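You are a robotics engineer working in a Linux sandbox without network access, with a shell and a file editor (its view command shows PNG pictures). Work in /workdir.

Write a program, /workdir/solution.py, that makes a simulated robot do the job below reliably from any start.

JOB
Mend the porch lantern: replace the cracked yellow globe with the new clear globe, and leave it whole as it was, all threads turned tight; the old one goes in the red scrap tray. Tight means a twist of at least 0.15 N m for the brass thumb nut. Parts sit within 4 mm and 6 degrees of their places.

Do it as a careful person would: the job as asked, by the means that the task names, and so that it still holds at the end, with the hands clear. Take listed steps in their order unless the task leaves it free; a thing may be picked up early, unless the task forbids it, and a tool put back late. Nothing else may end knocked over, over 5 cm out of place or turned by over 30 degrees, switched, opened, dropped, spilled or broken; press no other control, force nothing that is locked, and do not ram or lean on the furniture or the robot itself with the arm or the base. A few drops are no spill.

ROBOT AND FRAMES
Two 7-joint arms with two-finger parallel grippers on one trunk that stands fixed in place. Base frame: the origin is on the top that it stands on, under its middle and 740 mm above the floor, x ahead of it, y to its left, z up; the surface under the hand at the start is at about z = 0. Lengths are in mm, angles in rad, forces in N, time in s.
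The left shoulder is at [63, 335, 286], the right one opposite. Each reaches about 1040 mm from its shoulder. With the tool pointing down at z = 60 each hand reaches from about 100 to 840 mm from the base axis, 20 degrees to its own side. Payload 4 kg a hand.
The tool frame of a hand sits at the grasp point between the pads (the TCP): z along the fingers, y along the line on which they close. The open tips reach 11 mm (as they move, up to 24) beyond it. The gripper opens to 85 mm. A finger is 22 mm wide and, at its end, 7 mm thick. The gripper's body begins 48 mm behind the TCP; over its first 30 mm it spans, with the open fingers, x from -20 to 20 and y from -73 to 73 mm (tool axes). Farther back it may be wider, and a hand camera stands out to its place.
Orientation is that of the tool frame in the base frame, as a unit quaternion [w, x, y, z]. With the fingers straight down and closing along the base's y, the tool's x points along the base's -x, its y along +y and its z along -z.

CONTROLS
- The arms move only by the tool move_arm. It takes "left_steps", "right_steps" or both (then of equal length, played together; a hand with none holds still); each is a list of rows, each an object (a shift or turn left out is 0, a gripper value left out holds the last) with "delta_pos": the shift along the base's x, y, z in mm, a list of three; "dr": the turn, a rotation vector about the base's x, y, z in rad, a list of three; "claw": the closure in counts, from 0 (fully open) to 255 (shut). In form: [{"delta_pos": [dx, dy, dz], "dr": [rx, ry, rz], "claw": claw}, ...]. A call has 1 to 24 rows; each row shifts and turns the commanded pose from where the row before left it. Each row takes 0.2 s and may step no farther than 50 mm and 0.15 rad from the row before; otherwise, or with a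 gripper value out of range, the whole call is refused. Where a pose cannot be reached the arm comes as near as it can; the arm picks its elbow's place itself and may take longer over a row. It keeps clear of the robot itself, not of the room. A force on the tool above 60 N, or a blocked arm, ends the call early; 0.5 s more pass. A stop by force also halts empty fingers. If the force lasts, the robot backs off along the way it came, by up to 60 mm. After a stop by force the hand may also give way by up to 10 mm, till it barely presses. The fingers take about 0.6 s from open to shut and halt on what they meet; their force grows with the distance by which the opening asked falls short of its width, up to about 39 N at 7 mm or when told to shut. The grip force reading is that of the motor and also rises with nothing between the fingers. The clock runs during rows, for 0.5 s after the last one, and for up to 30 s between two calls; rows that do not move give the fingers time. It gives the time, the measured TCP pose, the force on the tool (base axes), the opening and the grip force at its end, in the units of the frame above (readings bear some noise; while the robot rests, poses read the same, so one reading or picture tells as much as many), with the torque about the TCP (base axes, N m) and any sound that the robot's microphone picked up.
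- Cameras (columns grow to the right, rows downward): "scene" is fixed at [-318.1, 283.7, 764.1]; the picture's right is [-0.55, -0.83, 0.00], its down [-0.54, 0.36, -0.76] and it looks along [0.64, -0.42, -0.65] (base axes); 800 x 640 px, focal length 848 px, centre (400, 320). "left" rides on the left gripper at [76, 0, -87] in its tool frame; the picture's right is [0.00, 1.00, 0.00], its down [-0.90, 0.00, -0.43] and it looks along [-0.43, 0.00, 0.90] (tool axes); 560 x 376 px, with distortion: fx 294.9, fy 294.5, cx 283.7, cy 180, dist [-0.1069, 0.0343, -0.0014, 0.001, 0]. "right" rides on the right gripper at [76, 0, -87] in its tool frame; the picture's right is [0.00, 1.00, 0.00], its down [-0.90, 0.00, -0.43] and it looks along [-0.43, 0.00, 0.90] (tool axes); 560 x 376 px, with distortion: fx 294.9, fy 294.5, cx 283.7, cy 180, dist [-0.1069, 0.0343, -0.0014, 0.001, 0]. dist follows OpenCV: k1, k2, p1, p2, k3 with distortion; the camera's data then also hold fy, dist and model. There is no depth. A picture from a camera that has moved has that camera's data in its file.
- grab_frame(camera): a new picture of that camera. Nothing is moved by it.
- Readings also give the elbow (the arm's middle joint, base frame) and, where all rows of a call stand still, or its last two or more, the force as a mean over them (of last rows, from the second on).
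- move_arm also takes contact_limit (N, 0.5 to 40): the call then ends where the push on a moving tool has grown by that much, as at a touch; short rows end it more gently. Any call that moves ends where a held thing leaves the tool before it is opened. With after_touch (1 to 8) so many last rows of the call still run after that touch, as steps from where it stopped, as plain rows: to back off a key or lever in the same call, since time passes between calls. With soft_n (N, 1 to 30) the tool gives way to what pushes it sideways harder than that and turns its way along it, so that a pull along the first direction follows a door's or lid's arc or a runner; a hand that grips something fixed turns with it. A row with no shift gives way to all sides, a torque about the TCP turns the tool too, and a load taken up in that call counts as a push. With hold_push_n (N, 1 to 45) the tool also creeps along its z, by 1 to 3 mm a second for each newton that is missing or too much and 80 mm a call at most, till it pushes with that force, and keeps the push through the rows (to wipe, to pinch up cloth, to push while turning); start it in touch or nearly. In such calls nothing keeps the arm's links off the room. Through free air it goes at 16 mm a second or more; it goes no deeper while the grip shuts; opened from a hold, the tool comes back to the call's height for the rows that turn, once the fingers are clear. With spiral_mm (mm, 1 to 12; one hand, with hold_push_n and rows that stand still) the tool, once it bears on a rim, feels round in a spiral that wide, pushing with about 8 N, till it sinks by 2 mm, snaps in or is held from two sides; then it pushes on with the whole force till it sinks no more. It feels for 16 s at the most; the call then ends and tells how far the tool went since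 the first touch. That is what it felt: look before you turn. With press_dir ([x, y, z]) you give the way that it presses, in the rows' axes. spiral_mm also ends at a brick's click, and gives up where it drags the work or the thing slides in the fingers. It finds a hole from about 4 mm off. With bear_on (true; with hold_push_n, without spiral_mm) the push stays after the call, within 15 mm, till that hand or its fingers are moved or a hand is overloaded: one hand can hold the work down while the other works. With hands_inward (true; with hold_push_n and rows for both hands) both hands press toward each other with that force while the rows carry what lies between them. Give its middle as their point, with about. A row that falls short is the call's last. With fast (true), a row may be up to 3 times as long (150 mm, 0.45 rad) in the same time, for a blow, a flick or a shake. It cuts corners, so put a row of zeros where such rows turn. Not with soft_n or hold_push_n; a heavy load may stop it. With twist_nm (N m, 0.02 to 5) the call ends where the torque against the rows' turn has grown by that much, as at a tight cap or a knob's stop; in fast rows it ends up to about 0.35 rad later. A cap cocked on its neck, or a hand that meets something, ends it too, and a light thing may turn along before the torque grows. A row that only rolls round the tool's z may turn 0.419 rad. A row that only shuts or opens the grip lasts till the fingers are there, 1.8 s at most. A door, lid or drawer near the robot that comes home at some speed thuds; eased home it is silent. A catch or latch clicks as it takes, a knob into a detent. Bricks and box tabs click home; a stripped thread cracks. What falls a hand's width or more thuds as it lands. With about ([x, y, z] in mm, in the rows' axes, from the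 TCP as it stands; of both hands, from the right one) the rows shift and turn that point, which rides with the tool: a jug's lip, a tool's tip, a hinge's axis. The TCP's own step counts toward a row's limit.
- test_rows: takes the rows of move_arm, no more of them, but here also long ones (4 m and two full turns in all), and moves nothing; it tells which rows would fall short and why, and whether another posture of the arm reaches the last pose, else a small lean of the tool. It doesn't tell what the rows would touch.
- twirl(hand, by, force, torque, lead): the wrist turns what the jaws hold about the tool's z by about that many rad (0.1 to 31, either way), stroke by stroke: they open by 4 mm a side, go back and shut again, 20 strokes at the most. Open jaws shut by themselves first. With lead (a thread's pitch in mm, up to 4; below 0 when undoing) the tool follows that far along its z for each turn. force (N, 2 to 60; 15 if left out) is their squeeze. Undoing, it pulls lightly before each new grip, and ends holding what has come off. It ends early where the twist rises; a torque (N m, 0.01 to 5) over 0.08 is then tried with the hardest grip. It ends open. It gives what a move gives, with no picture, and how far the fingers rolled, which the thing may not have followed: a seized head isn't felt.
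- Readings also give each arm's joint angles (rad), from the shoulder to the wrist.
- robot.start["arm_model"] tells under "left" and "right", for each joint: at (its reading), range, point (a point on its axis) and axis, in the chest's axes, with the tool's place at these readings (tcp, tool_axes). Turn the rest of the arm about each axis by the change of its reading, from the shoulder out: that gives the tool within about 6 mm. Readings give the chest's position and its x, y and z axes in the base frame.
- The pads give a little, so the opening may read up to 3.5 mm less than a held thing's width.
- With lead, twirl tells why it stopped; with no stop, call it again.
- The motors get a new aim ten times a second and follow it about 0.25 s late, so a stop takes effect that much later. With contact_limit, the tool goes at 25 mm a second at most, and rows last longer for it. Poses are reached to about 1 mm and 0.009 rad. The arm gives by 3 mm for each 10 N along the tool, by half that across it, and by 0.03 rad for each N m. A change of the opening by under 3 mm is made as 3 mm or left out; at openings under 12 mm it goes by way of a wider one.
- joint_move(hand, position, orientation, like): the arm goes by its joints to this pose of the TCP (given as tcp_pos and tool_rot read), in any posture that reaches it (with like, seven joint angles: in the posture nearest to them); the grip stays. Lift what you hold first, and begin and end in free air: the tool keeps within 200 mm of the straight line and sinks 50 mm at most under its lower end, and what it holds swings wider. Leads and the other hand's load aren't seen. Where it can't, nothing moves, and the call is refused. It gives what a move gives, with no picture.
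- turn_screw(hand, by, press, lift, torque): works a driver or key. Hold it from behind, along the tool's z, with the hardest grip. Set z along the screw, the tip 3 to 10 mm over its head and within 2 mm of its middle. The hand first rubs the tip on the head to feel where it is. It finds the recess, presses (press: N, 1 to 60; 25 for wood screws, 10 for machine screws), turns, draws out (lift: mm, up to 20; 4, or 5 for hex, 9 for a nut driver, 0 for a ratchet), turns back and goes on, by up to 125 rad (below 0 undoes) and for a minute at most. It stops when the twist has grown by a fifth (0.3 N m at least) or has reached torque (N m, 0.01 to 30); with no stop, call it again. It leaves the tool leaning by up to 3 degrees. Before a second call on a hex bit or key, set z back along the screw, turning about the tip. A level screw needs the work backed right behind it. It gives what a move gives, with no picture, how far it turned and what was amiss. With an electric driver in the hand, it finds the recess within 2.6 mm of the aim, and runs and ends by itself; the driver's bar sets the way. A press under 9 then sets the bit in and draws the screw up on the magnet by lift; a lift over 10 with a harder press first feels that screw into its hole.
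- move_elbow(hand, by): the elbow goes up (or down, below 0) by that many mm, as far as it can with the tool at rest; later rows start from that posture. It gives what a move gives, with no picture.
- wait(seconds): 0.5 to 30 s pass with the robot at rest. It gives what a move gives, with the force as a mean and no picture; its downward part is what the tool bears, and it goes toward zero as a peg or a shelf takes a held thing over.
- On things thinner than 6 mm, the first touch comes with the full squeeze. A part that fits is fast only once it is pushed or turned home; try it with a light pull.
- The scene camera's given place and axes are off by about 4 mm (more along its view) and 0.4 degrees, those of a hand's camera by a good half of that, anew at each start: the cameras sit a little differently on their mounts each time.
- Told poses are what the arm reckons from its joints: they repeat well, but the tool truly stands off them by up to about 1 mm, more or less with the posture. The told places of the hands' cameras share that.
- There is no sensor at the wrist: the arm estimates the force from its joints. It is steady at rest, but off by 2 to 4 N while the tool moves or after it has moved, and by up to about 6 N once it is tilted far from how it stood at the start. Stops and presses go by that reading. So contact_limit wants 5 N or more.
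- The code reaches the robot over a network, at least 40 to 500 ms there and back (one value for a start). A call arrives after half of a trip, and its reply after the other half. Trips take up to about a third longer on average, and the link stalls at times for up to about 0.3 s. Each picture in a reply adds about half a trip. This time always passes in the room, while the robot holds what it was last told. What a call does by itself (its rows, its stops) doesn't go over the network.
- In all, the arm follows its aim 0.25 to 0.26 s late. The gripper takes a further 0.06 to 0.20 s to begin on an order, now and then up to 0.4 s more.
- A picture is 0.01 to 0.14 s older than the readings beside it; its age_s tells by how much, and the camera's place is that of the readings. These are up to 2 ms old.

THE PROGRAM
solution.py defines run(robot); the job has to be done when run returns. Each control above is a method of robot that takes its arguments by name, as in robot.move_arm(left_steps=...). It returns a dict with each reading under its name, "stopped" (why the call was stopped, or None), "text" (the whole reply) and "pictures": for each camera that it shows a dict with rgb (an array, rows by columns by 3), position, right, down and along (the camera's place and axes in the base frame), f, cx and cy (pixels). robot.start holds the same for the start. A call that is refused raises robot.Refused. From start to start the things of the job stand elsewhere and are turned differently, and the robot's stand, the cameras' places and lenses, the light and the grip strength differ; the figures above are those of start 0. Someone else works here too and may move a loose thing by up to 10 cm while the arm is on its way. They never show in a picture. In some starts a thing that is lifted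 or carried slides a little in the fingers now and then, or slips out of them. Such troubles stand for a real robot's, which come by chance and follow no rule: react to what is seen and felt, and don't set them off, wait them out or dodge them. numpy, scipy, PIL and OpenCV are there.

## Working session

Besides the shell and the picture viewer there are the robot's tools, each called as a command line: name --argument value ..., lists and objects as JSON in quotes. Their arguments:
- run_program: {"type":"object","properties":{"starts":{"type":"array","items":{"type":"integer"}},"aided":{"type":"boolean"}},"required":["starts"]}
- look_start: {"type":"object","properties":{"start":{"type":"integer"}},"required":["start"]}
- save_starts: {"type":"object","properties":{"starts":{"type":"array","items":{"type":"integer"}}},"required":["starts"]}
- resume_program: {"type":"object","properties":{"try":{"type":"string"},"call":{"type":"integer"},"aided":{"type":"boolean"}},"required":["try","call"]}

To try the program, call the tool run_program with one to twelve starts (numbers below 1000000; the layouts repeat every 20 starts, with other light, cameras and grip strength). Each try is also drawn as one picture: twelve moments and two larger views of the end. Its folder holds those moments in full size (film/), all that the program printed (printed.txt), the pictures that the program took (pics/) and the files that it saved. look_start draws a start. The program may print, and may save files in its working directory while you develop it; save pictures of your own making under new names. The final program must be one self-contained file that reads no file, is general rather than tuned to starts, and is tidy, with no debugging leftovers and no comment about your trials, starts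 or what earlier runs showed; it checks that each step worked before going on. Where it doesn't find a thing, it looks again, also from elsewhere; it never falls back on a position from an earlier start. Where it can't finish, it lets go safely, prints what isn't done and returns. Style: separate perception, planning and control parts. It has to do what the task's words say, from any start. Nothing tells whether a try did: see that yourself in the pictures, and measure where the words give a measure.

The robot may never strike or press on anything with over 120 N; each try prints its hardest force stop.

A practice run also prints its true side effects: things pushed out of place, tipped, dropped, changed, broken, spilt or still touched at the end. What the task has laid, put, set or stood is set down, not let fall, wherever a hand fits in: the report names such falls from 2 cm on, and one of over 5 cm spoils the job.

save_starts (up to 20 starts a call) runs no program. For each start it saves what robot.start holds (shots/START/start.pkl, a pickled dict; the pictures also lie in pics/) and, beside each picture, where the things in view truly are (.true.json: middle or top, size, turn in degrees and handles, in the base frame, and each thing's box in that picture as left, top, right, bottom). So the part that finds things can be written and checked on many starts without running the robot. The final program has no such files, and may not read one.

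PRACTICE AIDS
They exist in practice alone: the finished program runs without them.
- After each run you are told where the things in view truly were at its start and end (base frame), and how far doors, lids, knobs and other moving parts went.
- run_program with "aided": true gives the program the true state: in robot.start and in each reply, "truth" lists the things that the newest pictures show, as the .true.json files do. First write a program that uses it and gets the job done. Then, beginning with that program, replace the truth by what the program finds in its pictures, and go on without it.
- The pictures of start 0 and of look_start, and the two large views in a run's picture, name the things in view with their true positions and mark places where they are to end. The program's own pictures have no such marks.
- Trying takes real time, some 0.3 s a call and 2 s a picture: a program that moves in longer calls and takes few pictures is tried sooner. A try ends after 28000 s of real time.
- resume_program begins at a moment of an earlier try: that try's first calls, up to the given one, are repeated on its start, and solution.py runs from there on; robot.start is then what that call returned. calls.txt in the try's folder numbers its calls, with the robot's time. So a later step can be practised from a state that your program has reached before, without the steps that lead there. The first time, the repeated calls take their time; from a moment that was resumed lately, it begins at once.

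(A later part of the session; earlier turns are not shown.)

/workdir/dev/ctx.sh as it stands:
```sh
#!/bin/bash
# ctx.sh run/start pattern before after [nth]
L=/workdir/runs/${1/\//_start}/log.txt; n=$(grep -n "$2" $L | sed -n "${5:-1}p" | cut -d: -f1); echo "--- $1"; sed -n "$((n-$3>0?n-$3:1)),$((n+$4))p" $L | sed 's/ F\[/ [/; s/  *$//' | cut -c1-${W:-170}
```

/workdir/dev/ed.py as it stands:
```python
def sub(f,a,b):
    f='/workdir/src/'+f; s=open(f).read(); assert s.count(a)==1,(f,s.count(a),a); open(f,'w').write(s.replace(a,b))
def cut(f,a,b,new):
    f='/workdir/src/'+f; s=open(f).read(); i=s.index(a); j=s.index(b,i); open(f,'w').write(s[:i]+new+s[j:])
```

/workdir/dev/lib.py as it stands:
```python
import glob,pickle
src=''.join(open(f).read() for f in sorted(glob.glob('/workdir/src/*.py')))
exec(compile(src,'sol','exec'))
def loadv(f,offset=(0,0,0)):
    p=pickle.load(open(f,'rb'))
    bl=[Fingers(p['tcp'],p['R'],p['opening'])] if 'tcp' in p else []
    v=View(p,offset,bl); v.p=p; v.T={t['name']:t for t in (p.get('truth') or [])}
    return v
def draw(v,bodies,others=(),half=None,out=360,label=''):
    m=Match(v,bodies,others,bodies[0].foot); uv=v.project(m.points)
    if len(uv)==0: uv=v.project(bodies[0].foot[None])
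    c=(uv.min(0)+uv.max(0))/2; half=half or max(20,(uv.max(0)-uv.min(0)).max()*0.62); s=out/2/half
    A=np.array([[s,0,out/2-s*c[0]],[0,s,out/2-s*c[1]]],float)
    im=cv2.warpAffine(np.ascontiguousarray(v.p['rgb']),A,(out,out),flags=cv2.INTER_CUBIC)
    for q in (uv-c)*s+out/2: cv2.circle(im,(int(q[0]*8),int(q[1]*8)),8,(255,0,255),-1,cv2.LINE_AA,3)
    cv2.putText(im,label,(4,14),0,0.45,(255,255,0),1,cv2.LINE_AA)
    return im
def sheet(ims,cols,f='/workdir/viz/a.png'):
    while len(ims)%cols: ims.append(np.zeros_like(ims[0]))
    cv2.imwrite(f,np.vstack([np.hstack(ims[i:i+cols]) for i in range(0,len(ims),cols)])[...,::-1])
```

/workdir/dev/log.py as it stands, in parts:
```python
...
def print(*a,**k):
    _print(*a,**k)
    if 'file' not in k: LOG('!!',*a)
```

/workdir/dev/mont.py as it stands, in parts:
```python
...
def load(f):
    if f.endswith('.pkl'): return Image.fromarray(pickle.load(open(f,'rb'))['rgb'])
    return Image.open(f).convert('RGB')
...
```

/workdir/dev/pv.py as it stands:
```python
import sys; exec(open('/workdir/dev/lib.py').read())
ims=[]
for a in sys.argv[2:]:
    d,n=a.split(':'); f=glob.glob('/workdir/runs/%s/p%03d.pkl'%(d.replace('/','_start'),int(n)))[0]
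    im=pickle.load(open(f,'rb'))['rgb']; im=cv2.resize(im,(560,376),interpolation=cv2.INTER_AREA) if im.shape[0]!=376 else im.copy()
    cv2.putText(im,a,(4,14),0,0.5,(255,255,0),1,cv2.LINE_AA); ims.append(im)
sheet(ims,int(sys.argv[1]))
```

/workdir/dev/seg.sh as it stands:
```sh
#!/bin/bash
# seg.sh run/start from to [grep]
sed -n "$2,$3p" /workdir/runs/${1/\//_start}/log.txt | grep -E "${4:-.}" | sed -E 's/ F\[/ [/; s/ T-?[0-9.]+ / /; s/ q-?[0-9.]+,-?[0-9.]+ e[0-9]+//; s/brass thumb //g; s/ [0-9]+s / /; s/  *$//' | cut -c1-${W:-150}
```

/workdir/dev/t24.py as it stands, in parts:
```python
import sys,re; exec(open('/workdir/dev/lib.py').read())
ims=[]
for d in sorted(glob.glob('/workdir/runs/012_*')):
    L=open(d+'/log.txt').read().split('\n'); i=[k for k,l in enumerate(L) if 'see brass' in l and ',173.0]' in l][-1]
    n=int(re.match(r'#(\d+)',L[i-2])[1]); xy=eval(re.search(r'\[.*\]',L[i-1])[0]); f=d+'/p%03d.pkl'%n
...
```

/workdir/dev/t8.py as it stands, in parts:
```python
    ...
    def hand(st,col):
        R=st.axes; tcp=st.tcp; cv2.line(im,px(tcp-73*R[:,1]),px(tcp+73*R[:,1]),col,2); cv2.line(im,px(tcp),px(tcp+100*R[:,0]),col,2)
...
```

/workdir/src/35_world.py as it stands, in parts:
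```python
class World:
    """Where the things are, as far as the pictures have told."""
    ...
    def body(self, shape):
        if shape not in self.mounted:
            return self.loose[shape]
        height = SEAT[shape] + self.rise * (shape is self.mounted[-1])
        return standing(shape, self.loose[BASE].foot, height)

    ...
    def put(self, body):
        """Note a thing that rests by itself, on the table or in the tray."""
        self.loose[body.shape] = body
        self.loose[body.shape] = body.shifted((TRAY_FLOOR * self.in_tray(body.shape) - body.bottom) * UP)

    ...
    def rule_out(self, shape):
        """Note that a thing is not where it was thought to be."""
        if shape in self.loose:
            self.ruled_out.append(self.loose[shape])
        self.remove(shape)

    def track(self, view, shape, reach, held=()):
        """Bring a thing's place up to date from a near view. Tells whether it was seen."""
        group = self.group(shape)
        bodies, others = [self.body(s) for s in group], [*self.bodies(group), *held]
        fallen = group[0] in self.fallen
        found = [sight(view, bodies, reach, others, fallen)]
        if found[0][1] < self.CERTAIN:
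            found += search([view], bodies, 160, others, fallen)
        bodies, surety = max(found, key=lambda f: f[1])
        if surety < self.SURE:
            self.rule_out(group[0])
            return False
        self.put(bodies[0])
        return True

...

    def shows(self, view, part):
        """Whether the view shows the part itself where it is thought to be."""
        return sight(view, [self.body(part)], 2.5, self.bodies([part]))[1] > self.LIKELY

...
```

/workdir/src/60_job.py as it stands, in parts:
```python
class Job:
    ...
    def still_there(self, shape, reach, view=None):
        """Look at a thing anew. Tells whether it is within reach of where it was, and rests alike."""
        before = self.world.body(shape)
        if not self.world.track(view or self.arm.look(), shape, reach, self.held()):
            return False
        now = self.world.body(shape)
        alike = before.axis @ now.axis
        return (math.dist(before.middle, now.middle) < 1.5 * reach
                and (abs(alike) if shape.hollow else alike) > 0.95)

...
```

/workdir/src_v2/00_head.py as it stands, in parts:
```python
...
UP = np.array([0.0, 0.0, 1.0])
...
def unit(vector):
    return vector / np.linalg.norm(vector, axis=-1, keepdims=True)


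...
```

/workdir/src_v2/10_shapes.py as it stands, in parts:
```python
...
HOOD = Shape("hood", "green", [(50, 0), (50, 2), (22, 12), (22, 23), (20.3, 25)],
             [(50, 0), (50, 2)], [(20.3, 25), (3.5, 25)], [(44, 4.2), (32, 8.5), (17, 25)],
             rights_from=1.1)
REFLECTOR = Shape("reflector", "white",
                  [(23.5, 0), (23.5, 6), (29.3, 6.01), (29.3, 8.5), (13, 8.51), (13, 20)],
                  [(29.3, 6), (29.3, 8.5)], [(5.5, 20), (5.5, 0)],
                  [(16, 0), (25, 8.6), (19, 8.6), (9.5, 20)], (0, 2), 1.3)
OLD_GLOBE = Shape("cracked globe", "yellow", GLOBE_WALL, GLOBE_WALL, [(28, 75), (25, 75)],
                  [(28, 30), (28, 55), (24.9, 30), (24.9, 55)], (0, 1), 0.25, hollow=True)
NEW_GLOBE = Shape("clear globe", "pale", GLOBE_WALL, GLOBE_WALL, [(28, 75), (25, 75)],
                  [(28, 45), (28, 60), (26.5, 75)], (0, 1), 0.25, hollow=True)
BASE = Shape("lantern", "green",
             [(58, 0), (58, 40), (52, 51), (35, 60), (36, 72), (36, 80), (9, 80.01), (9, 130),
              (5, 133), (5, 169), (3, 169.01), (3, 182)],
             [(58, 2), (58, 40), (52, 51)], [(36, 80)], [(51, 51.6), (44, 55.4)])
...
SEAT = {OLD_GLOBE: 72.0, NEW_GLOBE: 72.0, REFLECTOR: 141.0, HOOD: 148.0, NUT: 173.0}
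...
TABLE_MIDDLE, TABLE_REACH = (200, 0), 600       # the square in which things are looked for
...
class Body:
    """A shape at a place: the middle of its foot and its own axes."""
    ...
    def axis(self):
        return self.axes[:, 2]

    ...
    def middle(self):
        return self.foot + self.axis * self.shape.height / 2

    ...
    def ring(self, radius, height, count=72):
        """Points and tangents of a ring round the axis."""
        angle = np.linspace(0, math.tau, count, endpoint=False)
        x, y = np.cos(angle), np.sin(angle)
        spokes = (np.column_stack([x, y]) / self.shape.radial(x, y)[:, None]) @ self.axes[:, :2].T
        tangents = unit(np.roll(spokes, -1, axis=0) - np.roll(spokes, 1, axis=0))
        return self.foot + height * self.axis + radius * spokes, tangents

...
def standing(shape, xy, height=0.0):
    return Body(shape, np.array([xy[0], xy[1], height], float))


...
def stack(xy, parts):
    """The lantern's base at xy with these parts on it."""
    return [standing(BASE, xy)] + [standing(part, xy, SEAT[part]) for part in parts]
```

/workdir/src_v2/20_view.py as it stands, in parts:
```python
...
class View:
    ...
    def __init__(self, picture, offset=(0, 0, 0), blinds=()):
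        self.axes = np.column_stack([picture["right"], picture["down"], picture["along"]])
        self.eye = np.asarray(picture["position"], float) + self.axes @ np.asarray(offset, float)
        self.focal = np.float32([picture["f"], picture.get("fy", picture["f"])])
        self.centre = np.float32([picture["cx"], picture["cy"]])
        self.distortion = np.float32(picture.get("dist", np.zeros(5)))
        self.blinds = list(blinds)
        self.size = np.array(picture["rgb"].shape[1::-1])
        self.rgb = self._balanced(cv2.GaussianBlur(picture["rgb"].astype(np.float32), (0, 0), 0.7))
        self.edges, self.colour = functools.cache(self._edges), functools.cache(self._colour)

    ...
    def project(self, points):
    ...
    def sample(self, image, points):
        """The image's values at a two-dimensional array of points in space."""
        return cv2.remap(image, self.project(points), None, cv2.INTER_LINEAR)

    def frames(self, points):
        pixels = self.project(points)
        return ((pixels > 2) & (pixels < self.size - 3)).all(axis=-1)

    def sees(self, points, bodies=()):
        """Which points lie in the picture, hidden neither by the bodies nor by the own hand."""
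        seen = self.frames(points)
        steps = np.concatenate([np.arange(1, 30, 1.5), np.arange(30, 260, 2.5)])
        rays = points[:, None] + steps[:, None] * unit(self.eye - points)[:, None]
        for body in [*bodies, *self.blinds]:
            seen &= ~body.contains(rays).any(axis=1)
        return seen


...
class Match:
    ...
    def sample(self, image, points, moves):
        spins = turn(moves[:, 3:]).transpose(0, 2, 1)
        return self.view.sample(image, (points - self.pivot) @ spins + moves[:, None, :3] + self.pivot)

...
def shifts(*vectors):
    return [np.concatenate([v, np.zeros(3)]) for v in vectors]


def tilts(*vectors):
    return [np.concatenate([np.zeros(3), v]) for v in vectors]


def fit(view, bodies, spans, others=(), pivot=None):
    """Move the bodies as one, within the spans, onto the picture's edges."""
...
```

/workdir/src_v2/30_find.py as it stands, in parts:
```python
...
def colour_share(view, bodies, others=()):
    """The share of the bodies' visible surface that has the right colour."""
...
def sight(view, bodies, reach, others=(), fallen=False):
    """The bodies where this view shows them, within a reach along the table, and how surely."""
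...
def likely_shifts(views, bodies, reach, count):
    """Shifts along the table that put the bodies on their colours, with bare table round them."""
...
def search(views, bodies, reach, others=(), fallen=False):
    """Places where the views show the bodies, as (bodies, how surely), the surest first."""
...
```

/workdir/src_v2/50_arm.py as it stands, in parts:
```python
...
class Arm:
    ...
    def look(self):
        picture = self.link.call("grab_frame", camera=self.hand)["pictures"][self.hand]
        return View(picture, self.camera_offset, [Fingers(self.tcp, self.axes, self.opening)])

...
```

```bash
cd /workdir && dev/seg.sh 013/79 335 400; dev/seg.sh 013/77 1 400 "clear globe|!!|DROP" | head -50
```

```text
== DONE reflector lantern real 3482
#281 lm [154.8,-11.8,354.6] h0.45 [0,-0,-2] o45.5/0
#282 lj [193.8,-192.7,354.5] h-1.32 [0,-0,-1] o45.5/0
#283 Pl
  see hood [193.7,-193.2,0.0] 0.65
  STANCE [193.7,-193.2,35.0] h-1.32 l0.00 c0.0
#285 lm [194.5,-193.9,99.5] h-1.32 [0,-0,-0] o63.7/0
#286 Pl
  see hood [194.1,-192.5,0.0] 0.73
#287 lm [193.8,-192.9,57.0] h-1.32 [0,0,-2] o63.7/0
#288 lm [193.7,-192.5,35.1] h-1.32 [1,-0,-0] o63.7/0 co=6.0
#289 lm [193.7,-192.6,35.4] h-1.32 [1,-0,0] o43.9/32
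  HOLD [-0.1,-0.0,35.4] lean 0.00
#290 lm [193.7,-192.7,65.6] h-1.32 [0,-0,-1] o43.9/32
#292 lm [194.3,-192.7,355.4] h-1.32 [0,0,-1] o43.9/31
#293 lj [154.1,-11.9,354.7] h0.45 [0,-0,-2] o43.9/32
  STANCE [153.9,-12.3,183.4] h0.45 l0.00 c4.9
#295 lm [117.1,-29.8,235.1] h0.45 [0,0,-2] o43.9/32
#296 Pl hood[117,-30,212]/-1/0
  FOLLOW False [-0.1,-0.0,35.4] tilt 0 [0.75, 0.7]
  see lantern [154.2,-11.9,0.0] 0.51
  search lantern [('[4.0,-106.0]', 0, 0.6), ('[-12.0,47.0]', 0, 0.19), ('[113.0,-180.0]', 0, 0.14)]
#297 lm [-30.8,-123.1,235.3] h0.45 [-0,-0,-1] o43.9/32
#298 Pl hood[-31,-123,212]/0/0
  FOLLOW False [-0.1,-0.0,35.4] tilt 0 [0.62, 0.69]
  see lantern [-3.6,-98.1,0.0] 0.04
  search lantern [('[-138.0,-207.0]', 0, 0.67), ('[47.0,-264.0]', 0, 0.23), ('[-38.0,-270.0]', 0, 0.18)]
#299 lm [-174.6,-223.8,235.5] h0.45 [-0,1,-1] o43.9/32
#300 Pl hood[-174,-224,212]/0/0
  FOLLOW False [-0.1,-0.0,35.4] tilt 0 [0.37, 0.67]
  see lantern [-140.9,-209.8,0.0] 0.16
  search lantern [('[-284.0,-304.0]', 0, 0.65), ('[-112.0,-289.0]', 0, 0.3), ('[-263.0,-154.0]', 0, 0.18)]
#301 lm [-229.5,-260.4,235.2] h0.45 [0,1,-1] o43.9/32  left hand out of reach, approached as far as the arm can: row 2 (row 2: the arm would meet the 
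#302 lm [-229.3,-260.4,235.3] h0.45 [0,1,-1] o43.9/32  left hand out of reach, approached as far as the arm can: row 1 (row 1: the arm would meet the 
!! Trying again: the left hand did not get to [-320. -321.  235.].
#304 lm [-207.3,-215.3,354.6] h0.45 [-0,1,-3] o43.9/32
#305 joint_move was refused: it found no way there; nothing moved {'position': '[175.88,-183.61,355.0]', 'like': '[1.35,0.53,0.0,0.99,0.0,1.62,-2.5]'}
#306 lm [-208.0,-215.1,355.2] h0.45 [-0,0,-3] o43.9/32 by=300 left hand out of reach, approached as far as the arm can: row 1
#307 lm [-208.0,-215.1,355.2] h0.45 [-1,0,-3] o43.9/32
#308 joint_move was refused: it found no way there; nothing moved {'position': '[175.88,-183.61,355.0]', 'like': '[1.35,0.53,0.0,0.99,0.0,1.62,-2.5]'}
#309 lm [-208.0,-215.1,355.2] h0.45 [-1,0,-2] o43.9/31 by=300 left hand out of reach, approached as far as the arm can: row 1
#310 lm [-71.1,-235.3,355.1] h0.69 [-0,-0,-1] o43.9/32
#311 lj [176.3,-183.1,355.6] h1.15 [-1,0,-1] o43.9/32
  STANCE [175.9,-183.6,35.4] h1.15 l0.00 c0.1
#313 Pl hood[177,-184,332]/40/0
  FOLLOW False [-0.1,-0.0,35.4] tilt 0 [0.68, 0.69]
#314 lm [176.4,-183.2,60.7] h1.15 [0,-0,-2] o43.9/32
#315 lm [176.2,-184.0,35.5] h1.15 [0,1,-1] o43.9/32 co=6.0 r4 TOUCH
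#316 lm [176.2,-184.0,35.5] h1.15 [0,1,-1] o63.9/0
#317 lm [176.3,-183.8,47.7] h1.15 [0,1,-1] o63.9/0
#318 lm [176.4,-183.9,99.7] h1.15 [0,-0,-1] o63.9/0
#319 Pl hood[177,-184,13]/40/0
  see hood [176.1,-184.2,0.0] 0.74
#321 lm [175.3,-182.8,354.9] h1.15 [0,0,-2] o63.9/0
#322 lj [175.9,-183.9,354.7] h-1.35 [0,0,-0] o63.9/0
#323 Pl
  see hood [176.1,-185.0,0.0] 0.66
  STANCE [176.1,-185.0,35.0] h-1.35 l0.00 c0.0
#325 lm [176.0,-184.7,100.4] h-1.35 [-0,-1,-0] o63.9/0
#326 Pl
  see hood [175.9,-184.1,0.0] 0.72
#327 lm [175.8,-184.3,57.7] h-1.35 [-0,0,-1] o63.9/0
#328 lm [175.8,-183.9,35.1] h-1.35 [-0,0,-1] o63.9/0 co=6.0
#329 lm [175.9,-184.0,35.1] h-1.35 [-0,0,-1] o43.9/32
  HOLD [0.2,0.0,35.1] lean -0.00
#330 lm [175.9,-183.6,64.9] h-1.35 [-0,0,-0] o43.9/32
  search clear globe [('[92.0,-188.0]', 0, 0.74), ('[83.0,336.0]', 0, 0.5), ('[74.0,-329.0]', 0, 0.45)]
DROP nut from [234.1,28.8,240.4] up
!! Trying again: forced drop.
DROP cracked globe from [233.4,28.8,270.4] up
!! Trying again: forced drop.
  see clear globe [87.2,-192.2,0.0] 0.81
  see clear globe [69.0,-206.5,0.0] 0.14
  search clear globe [('[42.0,-308.0]', 0, 0.49), ('[-64.0,-172.0]', 0, 0.17)]
!! Trying again: the left hand did not get to [  59. -250.  355.].
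!! Trying again: the left hand did not get to [  63. -242.  355.].
!! Trying again: the left hand did not get to [  63. -242.  355.].
!! Trying again: the left hand did not get to [  63. -242.  355.].
!! Trying again: the left hand did not get to [  63. -242.  355.].
!! Trying again: the left hand did not get to [  63. -242.  355.].
!! Trying again: the left hand did not get to [  63. -242.  355.].
!! Trying again: the left hand did not get to [  63. -242.  355.].
!! Trying again: the left hand did not get to [  63. -242.  355.].
!! Trying again: the left hand did not get to [  63. -242.  355.].
!! Trying again: the left hand did not get to [  63. -242.  355.].
!! Trying again: the left hand did not get to [  63. -242.  355.].
!! Stopped: the clear globe could not be brought to its place. Not done: put on the clear globe; put the reflector back; put the hood back; screw the 
```

```bash
cd /workdir && W=210 dev/ctx.sh 013/77 "see clear globe" 8 45; python3 dev/pv.py 2 013/79:296 013/77:187
```

```text
--- 013/77
  see lantern [235.4,30.9,0.0] 0.76
#177 Pl
#178 415s lj [235.8,31.3,249.5] h2.55 [1,-2,1] T-0.11 o60.5/0 q-0.0,2.7 e701
#179 Pl
  CAL [234.7,29.3,0.0] [1.6,-0.8,2.0]
#181 417s lm [235.3,31.4,355.6] h2.54 [2,-2,-0] T0.05 o60.5/0 q-0.1,2.7 e705
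#182 433s lj [92.7,-187.2,354.7] h0.99 [2,-1,-1] T-0.02 o60.5/0 q0.0,-2.5 e653
#183 Pl
  see clear globe [87.2,-192.2,0.0] 0.81
#184 436s lj [87.1,-192.1,355.1] h1.23 [1,-2,0] T-0.06 o60.5/0 q0.0,-2.7 e651
  STANCE [87.2,-192.2,70.0] h1.23 l0.00 c7.9
#186 438s lm [87.1,-192.4,134.5] h1.23 [0,-2,1] T0.04 o76.4/0 q0.0,-2.7 e616
#187 Pl new[113,-241,38]/-60/0
  see clear globe [69.0,-206.5,0.0] 0.14
  search clear globe [('[42.0,-308.0]', 0, 0.49), ('[-64.0,-172.0]', 0, 0.17)]
#189 441s lm [86.9,-191.6,355.5] h1.23 [2,-1,-0] T-0.09 o76.4/0 q0.0,-2.7 e652
#190 joint_move was refused: it found no way there; nothing moved {'position': '[42.72,-277.64,355.0]', 'like': '[1.6,0.82,0.0,0.46,0.0,1.86,2.0]'}
#191 442s lm [87.0,-192.4,355.0] h1.23 [1,-1,0] T-0.09 o76.4/0 q0.0,-2.7 e651 by=300 left hand out of reach, approached as far as the arm can: row 1
#192 443s lm [87.0,-192.4,355.1] h1.23 [1,-1,0] T-0.09 o76.4/0 q0.0,-2.7 e651
#193 joint_move was refused: it found no way there; nothing moved {'position': '[42.72,-277.64,355.0]', 'like': '[1.6,0.82,0.0,0.46,0.0,1.86,2.0]'}
#194 444s lm [87.0,-192.4,355.1] h1.23 [1,-1,0] T-0.07 o76.4/0 q0.0,-2.7 e651 by=300 left hand out of reach, approached as far as the arm can: row 1
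#195 448s lm [74.3,-220.8,354.8] h-0.38 [2,-0,1] T-0.03 o76.4/0 q-0.9,-1.5 e598
#196 joint_move was refused: it found no way there; nothing moved {'position': '[42.72,-277.64,355.0]', 'like': '[1.6,0.82,0.0,0.46,0.0,1.86,2.0]'}
#197 450s lm [74.3,-220.7,355.0] h-0.38 [2,-0,0] T0.00 o76.4/0 q-0.9,-1.5 e599 by=300 left hand out of reach, approached as far as the arm can: row 1
#198 452s lm [72.9,-223.2,354.8] h-0.52 [1,-1,0] T0.02 o76.4/0 q-1.3,-1.5 e565  left hand out of reach, approached as far as the arm can: row 2 (row 2: the arm would meet the other arm; short by 3.0 mm and 0.12
#199 453s lm [72.8,-223.3,355.3] h-0.53 [1,-1,0] T-0.02 o76.4/0 q-1.3,-1.5 e565  left hand out of reach, approached as far as the arm can: row 1 (row 1: the arm would meet the other arm; short by 2.0 mm and 0.1
!! Trying again: the left hand did not get to [  59. -250.  355.].
#200 454s lm [72.8,-223.3,355.2] h-0.53 [1,-1,0] T0.01 o76.4/0 q-1.3,-1.5 e565
#201 joint_move was refused: it found no way there; nothing moved {'position': '[42.72,-277.64,355.0]', 'like': '[1.6,0.82,0.0,0.46,0.0,1.86,2.0]'}
#202 456s lm [72.8,-223.3,355.2] h-0.53 [0,-1,0] T-0.02 o76.4/0 q-1.3,-1.5 e565 by=300 left hand out of reach, approached as far as the arm can: row 1
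#203 457s lm [72.8,-223.3,355.2] h-0.53 [1,-1,0] T0.00 o76.4/0 q-1.3,-1.5 e565
#204 joint_move was refused: it found no way there; nothing moved {'position': '[42.72,-277.64,355.0]', 'like': '[1.6,0.82,0.0,0.46,0.0,1.86,2.0]'}
#205 458s lm [72.8,-223.3,355.2] h-0.53 [1,-1,0] T0.00 o76.4/0 q-1.3,-1.5 e565 by=300 left hand out of reach, approached as far as the arm can: row 1
#206 459s lm [72.8,-223.3,355.2] h-0.53 [1,-1,0] T-0.01 o76.4/0 q-1.3,-1.5 e565  left hand out of reach, approached as far as the arm can: row 1 (row 1: the arm would meet the other arm; short by 3.0 mm and 0.1
#207 460s lm [72.8,-223.3,355.2] h-0.53 [1,-1,0] T0.00 o76.4/0 q-1.3,-1.5 e565  left hand out of reach, approached as far as the arm can: row 1 (row 1: the arm would meet the other arm; short by 3.0 mm and 0.12
!! Trying again: the left hand did not get to [  63. -242.  355.].
#208 461s lm [72.8,-223.3,355.2] h-0.53 [1,-1,0] T-0.03 o76.4/0 q-1.3,-1.5 e565
#209 joint_move was refused: it found no way there; nothing moved {'position': '[42.72,-277.64,355.0]', 'like': '[1.6,0.82,0.0,0.46,0.0,1.86,2.0]'}
#210 463s lm [72.8,-223.3,355.2] h-0.53 [1,-1,0] T0.02 o76.4/0 q-1.3,-1.5 e565 by=300 left hand out of reach, approached as far as the arm can: row 1
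#211 464s lm [72.8,-223.3,355.2] h-0.53 [1,-1,0] T-0.02 o76.4/0 q-1.3,-1.5 e565
#212 joint_move was refused: it found no way there; nothing moved {'position': '[42.72,-277.64,355.0]', 'like': '[1.6,0.82,0.0,0.46,0.0,1.86,2.0]'}
#213 465s lm [72.8,-223.3,355.2] h-0.53 [1,-1,0] T-0.03 o76.4/0 q-1.3,-1.5 e565 by=300 left hand out of reach, approached as far as the arm can: row 1
#214 466s lm [72.8,-223.3,355.2] h-0.53 [1,-1,0] T0.00 o76.4/0 q-1.3,-1.5 e565  left hand out of reach, approached as far as the arm can: row 1 (row 1: the arm would meet the other arm; short by 3.0 mm and 0.12
#215 467s lm [72.8,-223.3,355.2] h-0.53 [1,-1,0] T0.00 o76.4/0 q-1.3,-1.5 e565  left hand out of reach, approached as far as the arm can: row 1 (row 1: the arm would meet the other arm; short by 3.0 mm and 0.12
!! Trying again: the left hand did not get to [  63. -242.  355.].
#216 468s lm [72.8,-223.3,355.2] h-0.53 [1,-1,0] T-0.01 o76.4/0 q-1.3,-1.5 e565
#217 joint_move was refused: it found no way there; nothing moved {'position': '[42.72,-277.64,355.0]', 'like': '[1.6,0.82,0.0,0.46,0.0,1.86,2.0]'}
#218 470s lm [72.8,-223.3,355.2] h-0.53 [1,-1,0] T-0.01 o76.4/0 q-1.3,-1.5 e565 by=300 left hand out of reach, approached as far as the arm can: row 1
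#219 470s lm [72.8,-223.3,355.2] h-0.53 [0,-1,0] T0.00 o76.4/0 q-1.3,-1.5 e565
#220 joint_move was refused: it found no way there; nothing moved {'position': '[42.72,-277.64,355.0]', 'like': '[1.6,0.82,0.0,0.46,0.0,1.86,2.0]'}
#221 472s lm [72.8,-223.3,355.2] h-0.53 [1,-1,0] T0.01 o76.4/0 q-1.3,-1.5 e565 by=300 left hand out of reach, approached as far as the arm can: row 1
#222 473s lm [72.8,-223.3,355.2] h-0.53 [1,-1,0] T-0.02 o76.4/0 q-1.3,-1.5 e565  left hand out of reach, approached as far as the arm can: row 1 (row 1: the arm would meet the other arm; short by 3.0 mm and 0.1
#223 474s lm [72.8,-223.3,355.2] h-0.53 [0,-1,0] T-0.01 o76.4/0 q-1.3,-1.5 e565  left hand out of reach, approached as far as the arm can: row 1 (row 1: the arm would meet the other arm; short by 3.0 mm and 0.1
!! Trying again: the left hand did not get to [  63. -242.  355.].
```

View /workdir/viz/a.png

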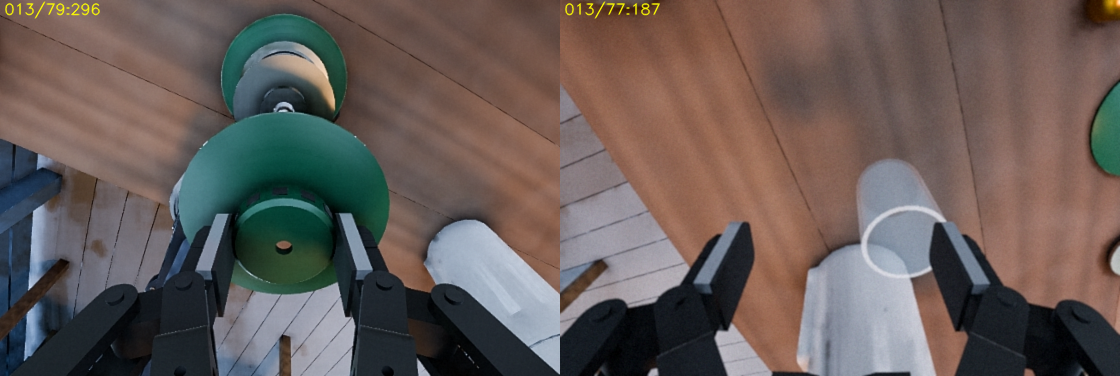

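```bash
cd /workdir && cp -r src src_v3 && cat > /tmp/e1.py <<'EOF'
exec(open('/workdir/dev/ed.py').read())
cut('20_view.py','        seen = self.frames(points)\n','        for body in [*bodies, *self.blinds]:','''        seen = self.frames(points)
        # Things that hide a point stand near it, or ride on the hand near the eye.
        length = np.linalg.norm(self.eye - points, axis=1, keepdims=True)
        near_point = np.minimum(np.concatenate([np.arange(1, 30, 1.5), np.arange(30, 210, 2.5)]), length)
        steps = np.hstack([near_point, np.maximum(length - np.arange(60, 150, 2.5), 1)])
        rays = points[:, None] + steps[..., None] * unit(self.eye - points)[:, None]
''')
cut('35_world.py','    def track(self','    def shows(','''    def trust(self, sighting):
        """How far a sighting can be trusted: not at all on the robot, less where one was wrong."""
        (body, *_), surety = sighting
        place = body.middle[:2]
        if np.linalg.norm(self.fixtures - place, axis=1).min() < 65:
            return 0.0
        return surety - self.DOUBT * sum(math.dist(wrong.middle[:2], place) < 20
                                         for wrong in self.ruled_out if wrong.shape is body.shape)

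    def track(self, view, shape, reach, held=(), keep_rest=False):
        """Bring a thing's place up to date from a near view. Tells whether it was seen."""
        group = self.group(shape)
        bodies, others = [self.body(s) for s in group], [*self.bodies(group), *held]
        fallen = group[0] in self.fallen and not keep_rest
        seen, surety = sight(view, bodies, reach, others, fallen)
        if surety < self.CERTAIN:
            elsewhere = max(search([view], bodies, 130, others, fallen), key=self.trust, default=None)
            if elsewhere and self.trust(elsewhere) > max(surety, self.SURE) + 0.05:
                seen, surety = elsewhere
        if surety < self.SURE:
            self.rule_out(group[0])
            return False
        self.put(seen[0])
        return True

    def discover(self, views, shape):
        """Look for a thing all over the table."""
        group = self.group(shape)
        guess = stack(TABLE_MIDDLE, group[1:]) if group[0] is BASE else [standing(shape, TABLE_MIDDLE)]
        found = search(views, guess, TABLE_REACH, self.bodies(group), group[0] in self.fallen)
        best = max(found, key=self.trust, default=None)
        if best and self.trust(best) > self.SURE:
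            self.put(best[0][0])

''')
EOF
python3 /tmp/e1.py && cat > dev/t23.py <<'EOF'
exec(open('/workdir/dev/lib.py').read())
import time
def W():
    return World(np.array([(0,0),(63,335),(63,-335)]))
f='/workdir/runs/013_start79/p296.pkl'; p=pickle.load(open(f,'rb')); v=loadv(f,p['offset'])
w=W(); w.mounted=[NEW_GLOBE,REFLECTOR]; w.put(standing(BASE,(154,-12)))
held=[Body(HOOD,p['tcp']-35.4*UP)]
t=time.time()
bodies=[w.body(s) for s in w.group(BASE)]
print(sight(v,bodies,7,held)[1],[(np.round(b[0].foot),round(s,2)) for b,s in search([v],bodies,130,held)],time.time()-t)
print(w.track(v,BASE,7,held),w.body(BASE).foot)
f='/workdir/runs/013_start77/p187.pkl'; p=pickle.load(open(f,'rb')); v=loadv(f,p['offset'])
g=[standing(NEW_GLOBE,(87,-192))]
print(likely_shifts([v],g,130,7)+g[0].foot)
print([(np.round(b[0].foot),round(s,2)) for b,s in search([v],g,130,[])])
print(sight(v,[standing(NEW_GLOBE,(113,-241))],7))
EOF
python3 dev/t23.py; dev/ctx.sh 013/61 "DROP hood" 2 30
```

```text
0.5178703554404678 [(array([  20., -125.,    0.]), 0.66), (array([30., 40.,  0.]), 0.11)] 0.5473909378051758
True [  20.47541116 -125.30960273    0.        ]
[[  61. -290.    0.]
 [ -43. -202.    0.]]
[(array([  48., -296.,    0.]), 0.34), (array([ -47., -259.,    0.]), 0.0)]
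([Body(shape=Shape(name='clear globe', colour='pale', profile=[(28, 0), (28, 75)], contour=[(28, 0), (28, 75)], creases=[(28, 75), (25, 75)], paint=[(28, 45), (28, 60), (26.5, 75)], rests=(0, 1), rights_from=0.25, hollow=True, stretch=1.0, squareness=2), foot=array([ 112.26285141, -240.95786471,    0.        ]), axes=array([[1., 0., 0.],
       [0., 1., 0.],
       [0., 0., 1.]]))], 0.7202437470777676)
--- 013/61
  HOLD [0.1,-0.0,35.2] lean 0.00
#70 233s lm [186.8,-49.8,235.0] h-0.75 [-1,1,-3] T-0.11 o44.1/41 q-0.0,-0.5 e689
DROP hood from [186.8,-49.8,235.0] side
#71 234s lm [212.8,0.5,235.1] h-0.75 [0,3,1] T0.17 o50.0/0 q0.0,-0.4 e696
!! Trying again: forced drop.
#72 236s lm [212.7,0.2,235.1] h-0.75 [0,3,1] T0.14 o64.0/0 q0.0,-0.4 e696
#73 237s lm [212.5,0.4,274.9] h-0.75 [0,3,-2] T0.09 o64.0/0 q-0.0,-0.4 e701
#75 239s lm [213.2,-0.0,355.7] h-0.75 [2,2,-2] T-0.09 o64.0/0 q-0.0,-0.4 e704
#76 241s lj [187.3,-50.6,354.7] h-1.25 [1,3,-1] T-0.01 o64.0/0 q-0.1,-0.0 e697
#77 242s lm [187.2,-49.5,265.1] h-1.25 [0,3,0] T0.32 o64.0/0 q-0.1,-0.0 e691
#78 Pl hood[192,-40,167]/-69/31
  ONROD hood False 0.0 0.43
#80 244s lm [187.3,-49.9,354.9] h-1.25 [-0,1,-1] T-0.06 o64.0/0 q-0.1,-0.0 e696
#81 249s lj [279.8,469.7,476.0] h1.25 [0,1,-1] T-0.08 o64.0/0 q0.0,-0.7 e704
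#82 Ps
#83 Pl
#84 Pr refl[187,-50,151]/-73/0
  search hood [('[511.0,-79.0]', 0, 0.39), ('[161.0,130.0]', 0, 0.27), ('[160.0,-216.0]', 0, 0.22)]
#85 257s rj [330.0,-149.6,354.6] h-0.22 [-0,-2,-0] T0.14 o85.0/0 q-0.0,-0.8 e706
#86 Pr
#87 262s rj [330.5,-150.0,354.9] h1.39 [-0,-0,-0] T0.11 o85.0/0 q-0.1,0.8 e705
#88 Pr
  search hood [('[505.0,-62.0]', 0, 0.5), ('[102.0,21.0]', 0, 0.46), ('[45.0,-22.0]', 0, 0.28)]
== DONE hood None real 1408
#89 267s rj [186.6,-49.4,355.1] h1.58 [1,-1,0] T-0.04 o85.0/0 q-0.3,0.4 e707
#90 Pr
  see lantern [186.1,-48.6,0.0] 0.21
  search lantern [('[101.0,-211.0]', 0, 0.22)]
#91 272s rj [279.4,-470.5,475.8] h-1.25 [-0,-0,-1] T-0.02 o85.0/0 q0.1,-0.7 e704
#92 Ps
#93 Pl
#94 Pr
  search lantern [('[190.0,-52.0]', 0, 0.36), ('[515.0,-143.0]', 0, 0.31), ('[464.0,109.0]', 0, 0.29)]
```

```bash
cd /workdir && cp src_v3/20_view.py src/20_view.py && cat > /tmp/e2.py <<'EOF'
exec(open('/workdir/dev/ed.py').read())
sub('20_view.py','''        self.size = np.array(picture["rgb"].shape[1::-1])
''','''        self.usable = np.pad(np.ones(np.subtract(picture["rgb"].shape[:2], 6), np.float32), 3)
''')
cut('20_view.py','    def frames(self','        steps = np.concatenate','''    def blot_out(self, body):
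        """From now on, disregard the part of the picture that this body covers."""
        skin = np.vstack([body.ring(r + 1.5, z)[0] for r, z in body.shape.profile])
        cv2.fillConvexPoly(self.usable, cv2.convexHull(self.project(skin).astype(np.int32)), 0)

    def sees(self, points, bodies=()):
        """Which points lie in the picture, hidden neither by the bodies nor by the own hand."""
        seen = self.sample(self.usable, points[None])[0] > 0.5
''')
sub('35_world.py','''    def track(self, view, shape, reach, held=(), keep_rest=False):''','''    def track(self, view, shape, reach, keep_rest=False):''')
sub('35_world.py','''[*self.bodies(group), *held]
        fallen''','''self.bodies(group)
        fallen''')
sub('60_job.py','''        before = self.world.body(shape)
        if not self.world.track(view or self.arm.look(), shape, reach, self.held()):
            return False
''','''        before, view = self.world.body(shape), view or self.arm.look()
        for body in self.held():
            view.blot_out(body)
        # Only a hand that points straight down sees well how a part rests.
        if not self.world.track(view, shape, reach, keep_rest=abs(self.arm.lean) > 0.1):
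            return False
''')
EOF
python3 /tmp/e2.py; grep -n "\.size\|frames" src/*.py dev/lib.py; sed -i 's/^t=time.time()/t=time.time(); v.blot_out(held[0]); held=[]/; s/w.track(v,BASE,7,held)/w.track(v,BASE,7)/' dev/t23.py; python3 dev/t23.py 2>&1 | cut -c1-200
```

```text
0.5477717149296856 [(array([31., 38.,  0.]), 0.11), (array([  24., -126.,    0.]), 0.0)] 0.44859766960144043
True [154.16345991 -11.96143015   0.        ]
[[  61. -290.    0.]
 [ -43. -202.    0.]]
[(array([  48., -296.,    0.]), 0.34), (array([ -41., -216.,    0.]), 0.04)]
([Body(shape=Shape(name='clear globe', colour='pale', profile=[(28, 0), (28, 75)], contour=[(28, 0), (28, 75)], creases=[(28, 75), (25, 75)], paint=[(28, 45), (28, 60), (26.5, 75)], rests=(0, 1), righ
       [0., 1., 0.],
       [0., 0., 1.]]))], 0.7208490986693326)
```

```bash
cd /workdir && grep -B1 "ONROD" runs/01[0-3]_*/log.txt | grep -v "^--" | sed 's/runs\///; s/\/log.txt//' | cut -c1-150 | paste - - | awk '{$1=$1};1' | cut -c1-220
```

```text
011_start6-#52 Pl hood[332,42,161]/-113/0 nut[332,43,190]/-168/0 011_start6: ONROD brass thumb nut True 0.0 0.78
011_start8-#232 Pr nut[428,-85,11]/-8/0 011_start8: ONROD brass thumb nut False 0.0 0.31
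012_start47-#120 Pr old[342,-173,110]/-77/0 012_start47: ONROD cracked globe True 0.0 0.83
013_start61-#78 Pl hood[192,-40,167]/-69/31 013_start61: ONROD hood False 0.0 0.43
013_start62-#55 Pl base[257,-40,91]/-117/0 hood[258,-38,161]/-116/0 nut[326,-15,11]/-69/0 old[260,-38,110]/-117/0 013_start62: ONROD brass thumb nut False 0.0 0.03
013_start62-#84 Pl 013_start62: ONROD brass thumb nut False 0.0 0.17
013_start62-#107 Pl hood[322,51,18]/93/165 old[259,-37,110]/-116/0 tray[291,157,15]/-90/0 refl[259,-37,151]/-112/0 013_start62: ONROD hood False 0.0 0.53
013_start62-#266 Pl 013_start62: ONROD hood False 0.0 0.43
013_start62-#295 Pl 013_start62: ONROD hood False 0.0 0.42
013_start62-#324 Pl 013_start62: ONROD hood False 0.0 0.5
013_start62-#353 Pl 013_start62: ONROD hood False 0.0 0.49
013_start62-#382 Pl 013_start62: ONROD hood False 0.0 0.42
013_start62-#411 Pl 013_start62: ONROD hood False 0.0 0.48
013_start62-#440 Pl 013_start62: ONROD hood False 0.0 0.47
013_start62-#469 Pl 013_start62: ONROD hood False 0.0 0.49
013_start62-#498 Pl 013_start62: ONROD hood False 0.0 0.44
013_start62-#527 Pl 013_start62: ONROD hood False 0.0 0.43
013_start62-#556 Pl 013_start62: ONROD hood False 0.0 0.47
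013_start62-#585 Pl 013_start62: ONROD hood False 0.0 0.48
013_start63-#55 Pl hood[261,-46,161]/93/0 nut[311,86,11]/-124/180 013_start63: ONROD brass thumb nut False 0.0 0.12
013_start63-#77 Pl hood[261,-45,161]/87/0 013_start63: ONROD hood True 0.5 0.65
013_start64-#120 Pr old[292,-113,110]/-124/0 013_start64: ONROD cracked globe True 0.0 0.82
013_start67-#54 Pr base[341,-177,91]/-102/0 hood[340,-173,161]/-101/0 nut[341,-174,190]/178/0 013_start67: ONROD brass thumb nut True 6.0 0.78
013_start70-#78 Pl base[270,-26,91]/-69/0 hood[269,-24,161]/-65/0 013_start70: ONROD hood True 0.0 0.7
013_start70-#141 Pl old[269,-25,110]/-68/0 013_start70: ONROD cracked globe True 0.0 0.85
013_start73-#99 Pl old[182,-35,110]/-48/0 refl[689,694,-707]/49/92 013_start73: ONROD reflector False 0.0 0.77
013_start73-#128 Pl 013_start73: ONROD reflector False 0.0 0.76
013_start73-#157 Pl 013_start73: ONROD reflector False 0.0 0.77
013_start73-#186 Pl 013_start73: ONROD reflector False 0.0 0.77
013_start73-#215 Pl 013_start73: ONROD reflector False 0.0 0.77
013_start73-#244 Pl 013_start73: ONROD reflector False 0.0 0.77
013_start73-#273 Pl 013_start73: ONROD reflector False 0.0 0.77
013_start73-#302 Pl 013_start73: ONROD reflector False 0.0 0.77
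013_start73-#331 Pl 013_start73: ONROD reflector False 0.0 0.77
013_start73-#360 Pl 013_start73: ONROD reflector False 0.0 0.77
013_start73-#383 Pl old[182,-34,110]/-63/0 013_start73: ONROD cracked globe True 0.0 0.8
013_start73-#467 Pl 013_start73: ONROD reflector True 0.0 0.78
013_start73-#485 Pl 013_start73: ONROD reflector True 0.0 0.78
013_start73-#520 Pl 013_start73: ONROD reflector True 0.0 0.77
013_start73-#538 Pl 013_start73: ONROD reflector True 0.0 0.77
013_start73-#580 Pl 013_start73: ONROD reflector True 0.0 0.78
013_start73-#598 Pl 013_start73: ONROD reflector True 0.0 0.78
013_start73-#640 Pl 013_start73: ONROD reflector True 0.0 0.77
013_start73-#658 Pl 013_start73: ONROD reflector True 0.0 0.77
013_start74-#55 Pl hood[142,-2,161]/-86/0 nut[198,52,11]/-166/0 old[142,-2,110]/-87/0 013_start74: ONROD brass thumb nut False 0.0 0.07
013_start74-#77 Pl hood[142,-2,161]/-82/0 013_start74: ONROD hood True 1.1 0.72
013_start74-#152 Pr old[142,-3,110]/-87/0 013_start74: ONROD cracked globe True 1.2 0.84
013_start76-#100 Pl refl[188,-125,151]/-85/0 013_start76: ONROD reflector True 2.6 0.8
013_start76-#118 Pl refl[188,-124,151]/-79/0 013_start76: ONROD reflector True 0.4 0.79
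013_start76-#159 Pl old[187,-125,110]/-88/0 013_start76: ONROD cracked globe True 0.0 0.84
013_start77-#56 Pr base[234,26,91]/-101/0 hood[235,30,161]/-101/0 nut[234,29,190]/139/0 old[234,29,110]/-101/0 013_start77: ONROD brass thumb nut True 6.0 0.7
013_start77-#142 Pr old[235,31,110]/-100/0 013_start77: ONROD cracked globe True 0.0 0.8
013_start79-#55 Pl hood[154,-12,161]/-100/0 nut[342,39,13]/-100/90 013_start79: ONROD brass thumb nut False 0.0 0.09
013_start79-#101 Pl old[154,-12,110]/-101/0 refl[154,-11,151]/-109/0 013_start79: ONROD reflector True 0.0 0.85
013_start79-#142 Pl old[153,-12,110]/-100/0 013_start79: ONROD cracked globe True 0.0 0.85
```

```bash
cd /workdir && cat > dev/t24.py <<'EOF'
exec(open('/workdir/dev/lib.py').read())
cases=[(61,78,HOOD),(63,77,HOOD),(70,78,HOOD),(74,77,HOOD),(62,107,HOOD),(62,266,HOOD),(62,324,HOOD),(62,353,HOOD),(76,100,REFLECTOR),(76,118,REFLECTOR),(79,101,REFLECTOR),(73,99,REFLECTOR),(73,128,REFLECTOR)]
ims=[]
for s,n,part in cases:
    f='/workdir/runs/013_start%d/p%03d.pkl'%(s,n); p=pickle.load(open(f,'rb')); v=loadv(f,p['offset'])
    others=stack(p['tcp'][:2],[OLD_GLOBE,REFLECTOR][:2 if part is HOOD else 1])
    out=[]
    for tl,sh in ((0.2,4),(0.5,9)):
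        leeway=(BASE.height-SEAT[part])/2
        guess=standing(part,p['tcp'],SEAT[part]+leeway)
        seen,r=fit(v,[guess],shifts(leeway*UP)+tilts([tl,0,0],[0,tl,0])+shifts([sh,0,0],[0,sh,0]),others)
        out.append('%.2f %.2f z%.0f t%.0f'%(r,r*math.sqrt(colour_share(v,seen,others)),seen[0].middle[2],math.degrees(math.acos(seen[0].axis[2]))))
    print(s,n,part.name,out); ims.append(draw(v,seen,others,out=240,label='%d:%d'%(s,n)))
sheet(ims,5)
EOF
python3 dev/t24.py
```

```text
61 78 hood ['0.44 0.42 z153 t15', '0.68 0.68 z164 t31']
63 77 hood ['0.65 0.65 z161 t1', '0.65 0.65 z161 t1']
70 78 hood ['0.70 0.68 z160 t1', '0.70 0.68 z160 t2']
74 77 hood ['0.72 0.69 z162 t0', '0.71 0.69 z160 t3']
62 107 hood ['0.48 0.23 z157 t27', '0.53 0.26 z145 t26']
62 266 hood ['0.47 0.26 z169 t20', '0.55 0.31 z140 t25']
62 324 hood ['0.43 0.23 z156 t13', '0.57 0.22 z141 t43']
62 353 hood ['0.43 0.23 z158 t9', '0.58 0.28 z143 t38']
76 100 reflector ['0.80 0.80 z154 t4', '0.80 0.80 z153 t4']
76 118 reflector ['0.78 0.78 z152 t4', '0.79 0.79 z152 t4']
79 101 reflector ['0.84 0.84 z150 t3', '0.84 0.84 z151 t3']
73 99 reflector ['0.77 0.32 z147 t15', '0.77 0.32 z147 t15']
73 128 reflector ['0.77 0.31 z148 t14', '0.77 0.32 z148 t14']
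```

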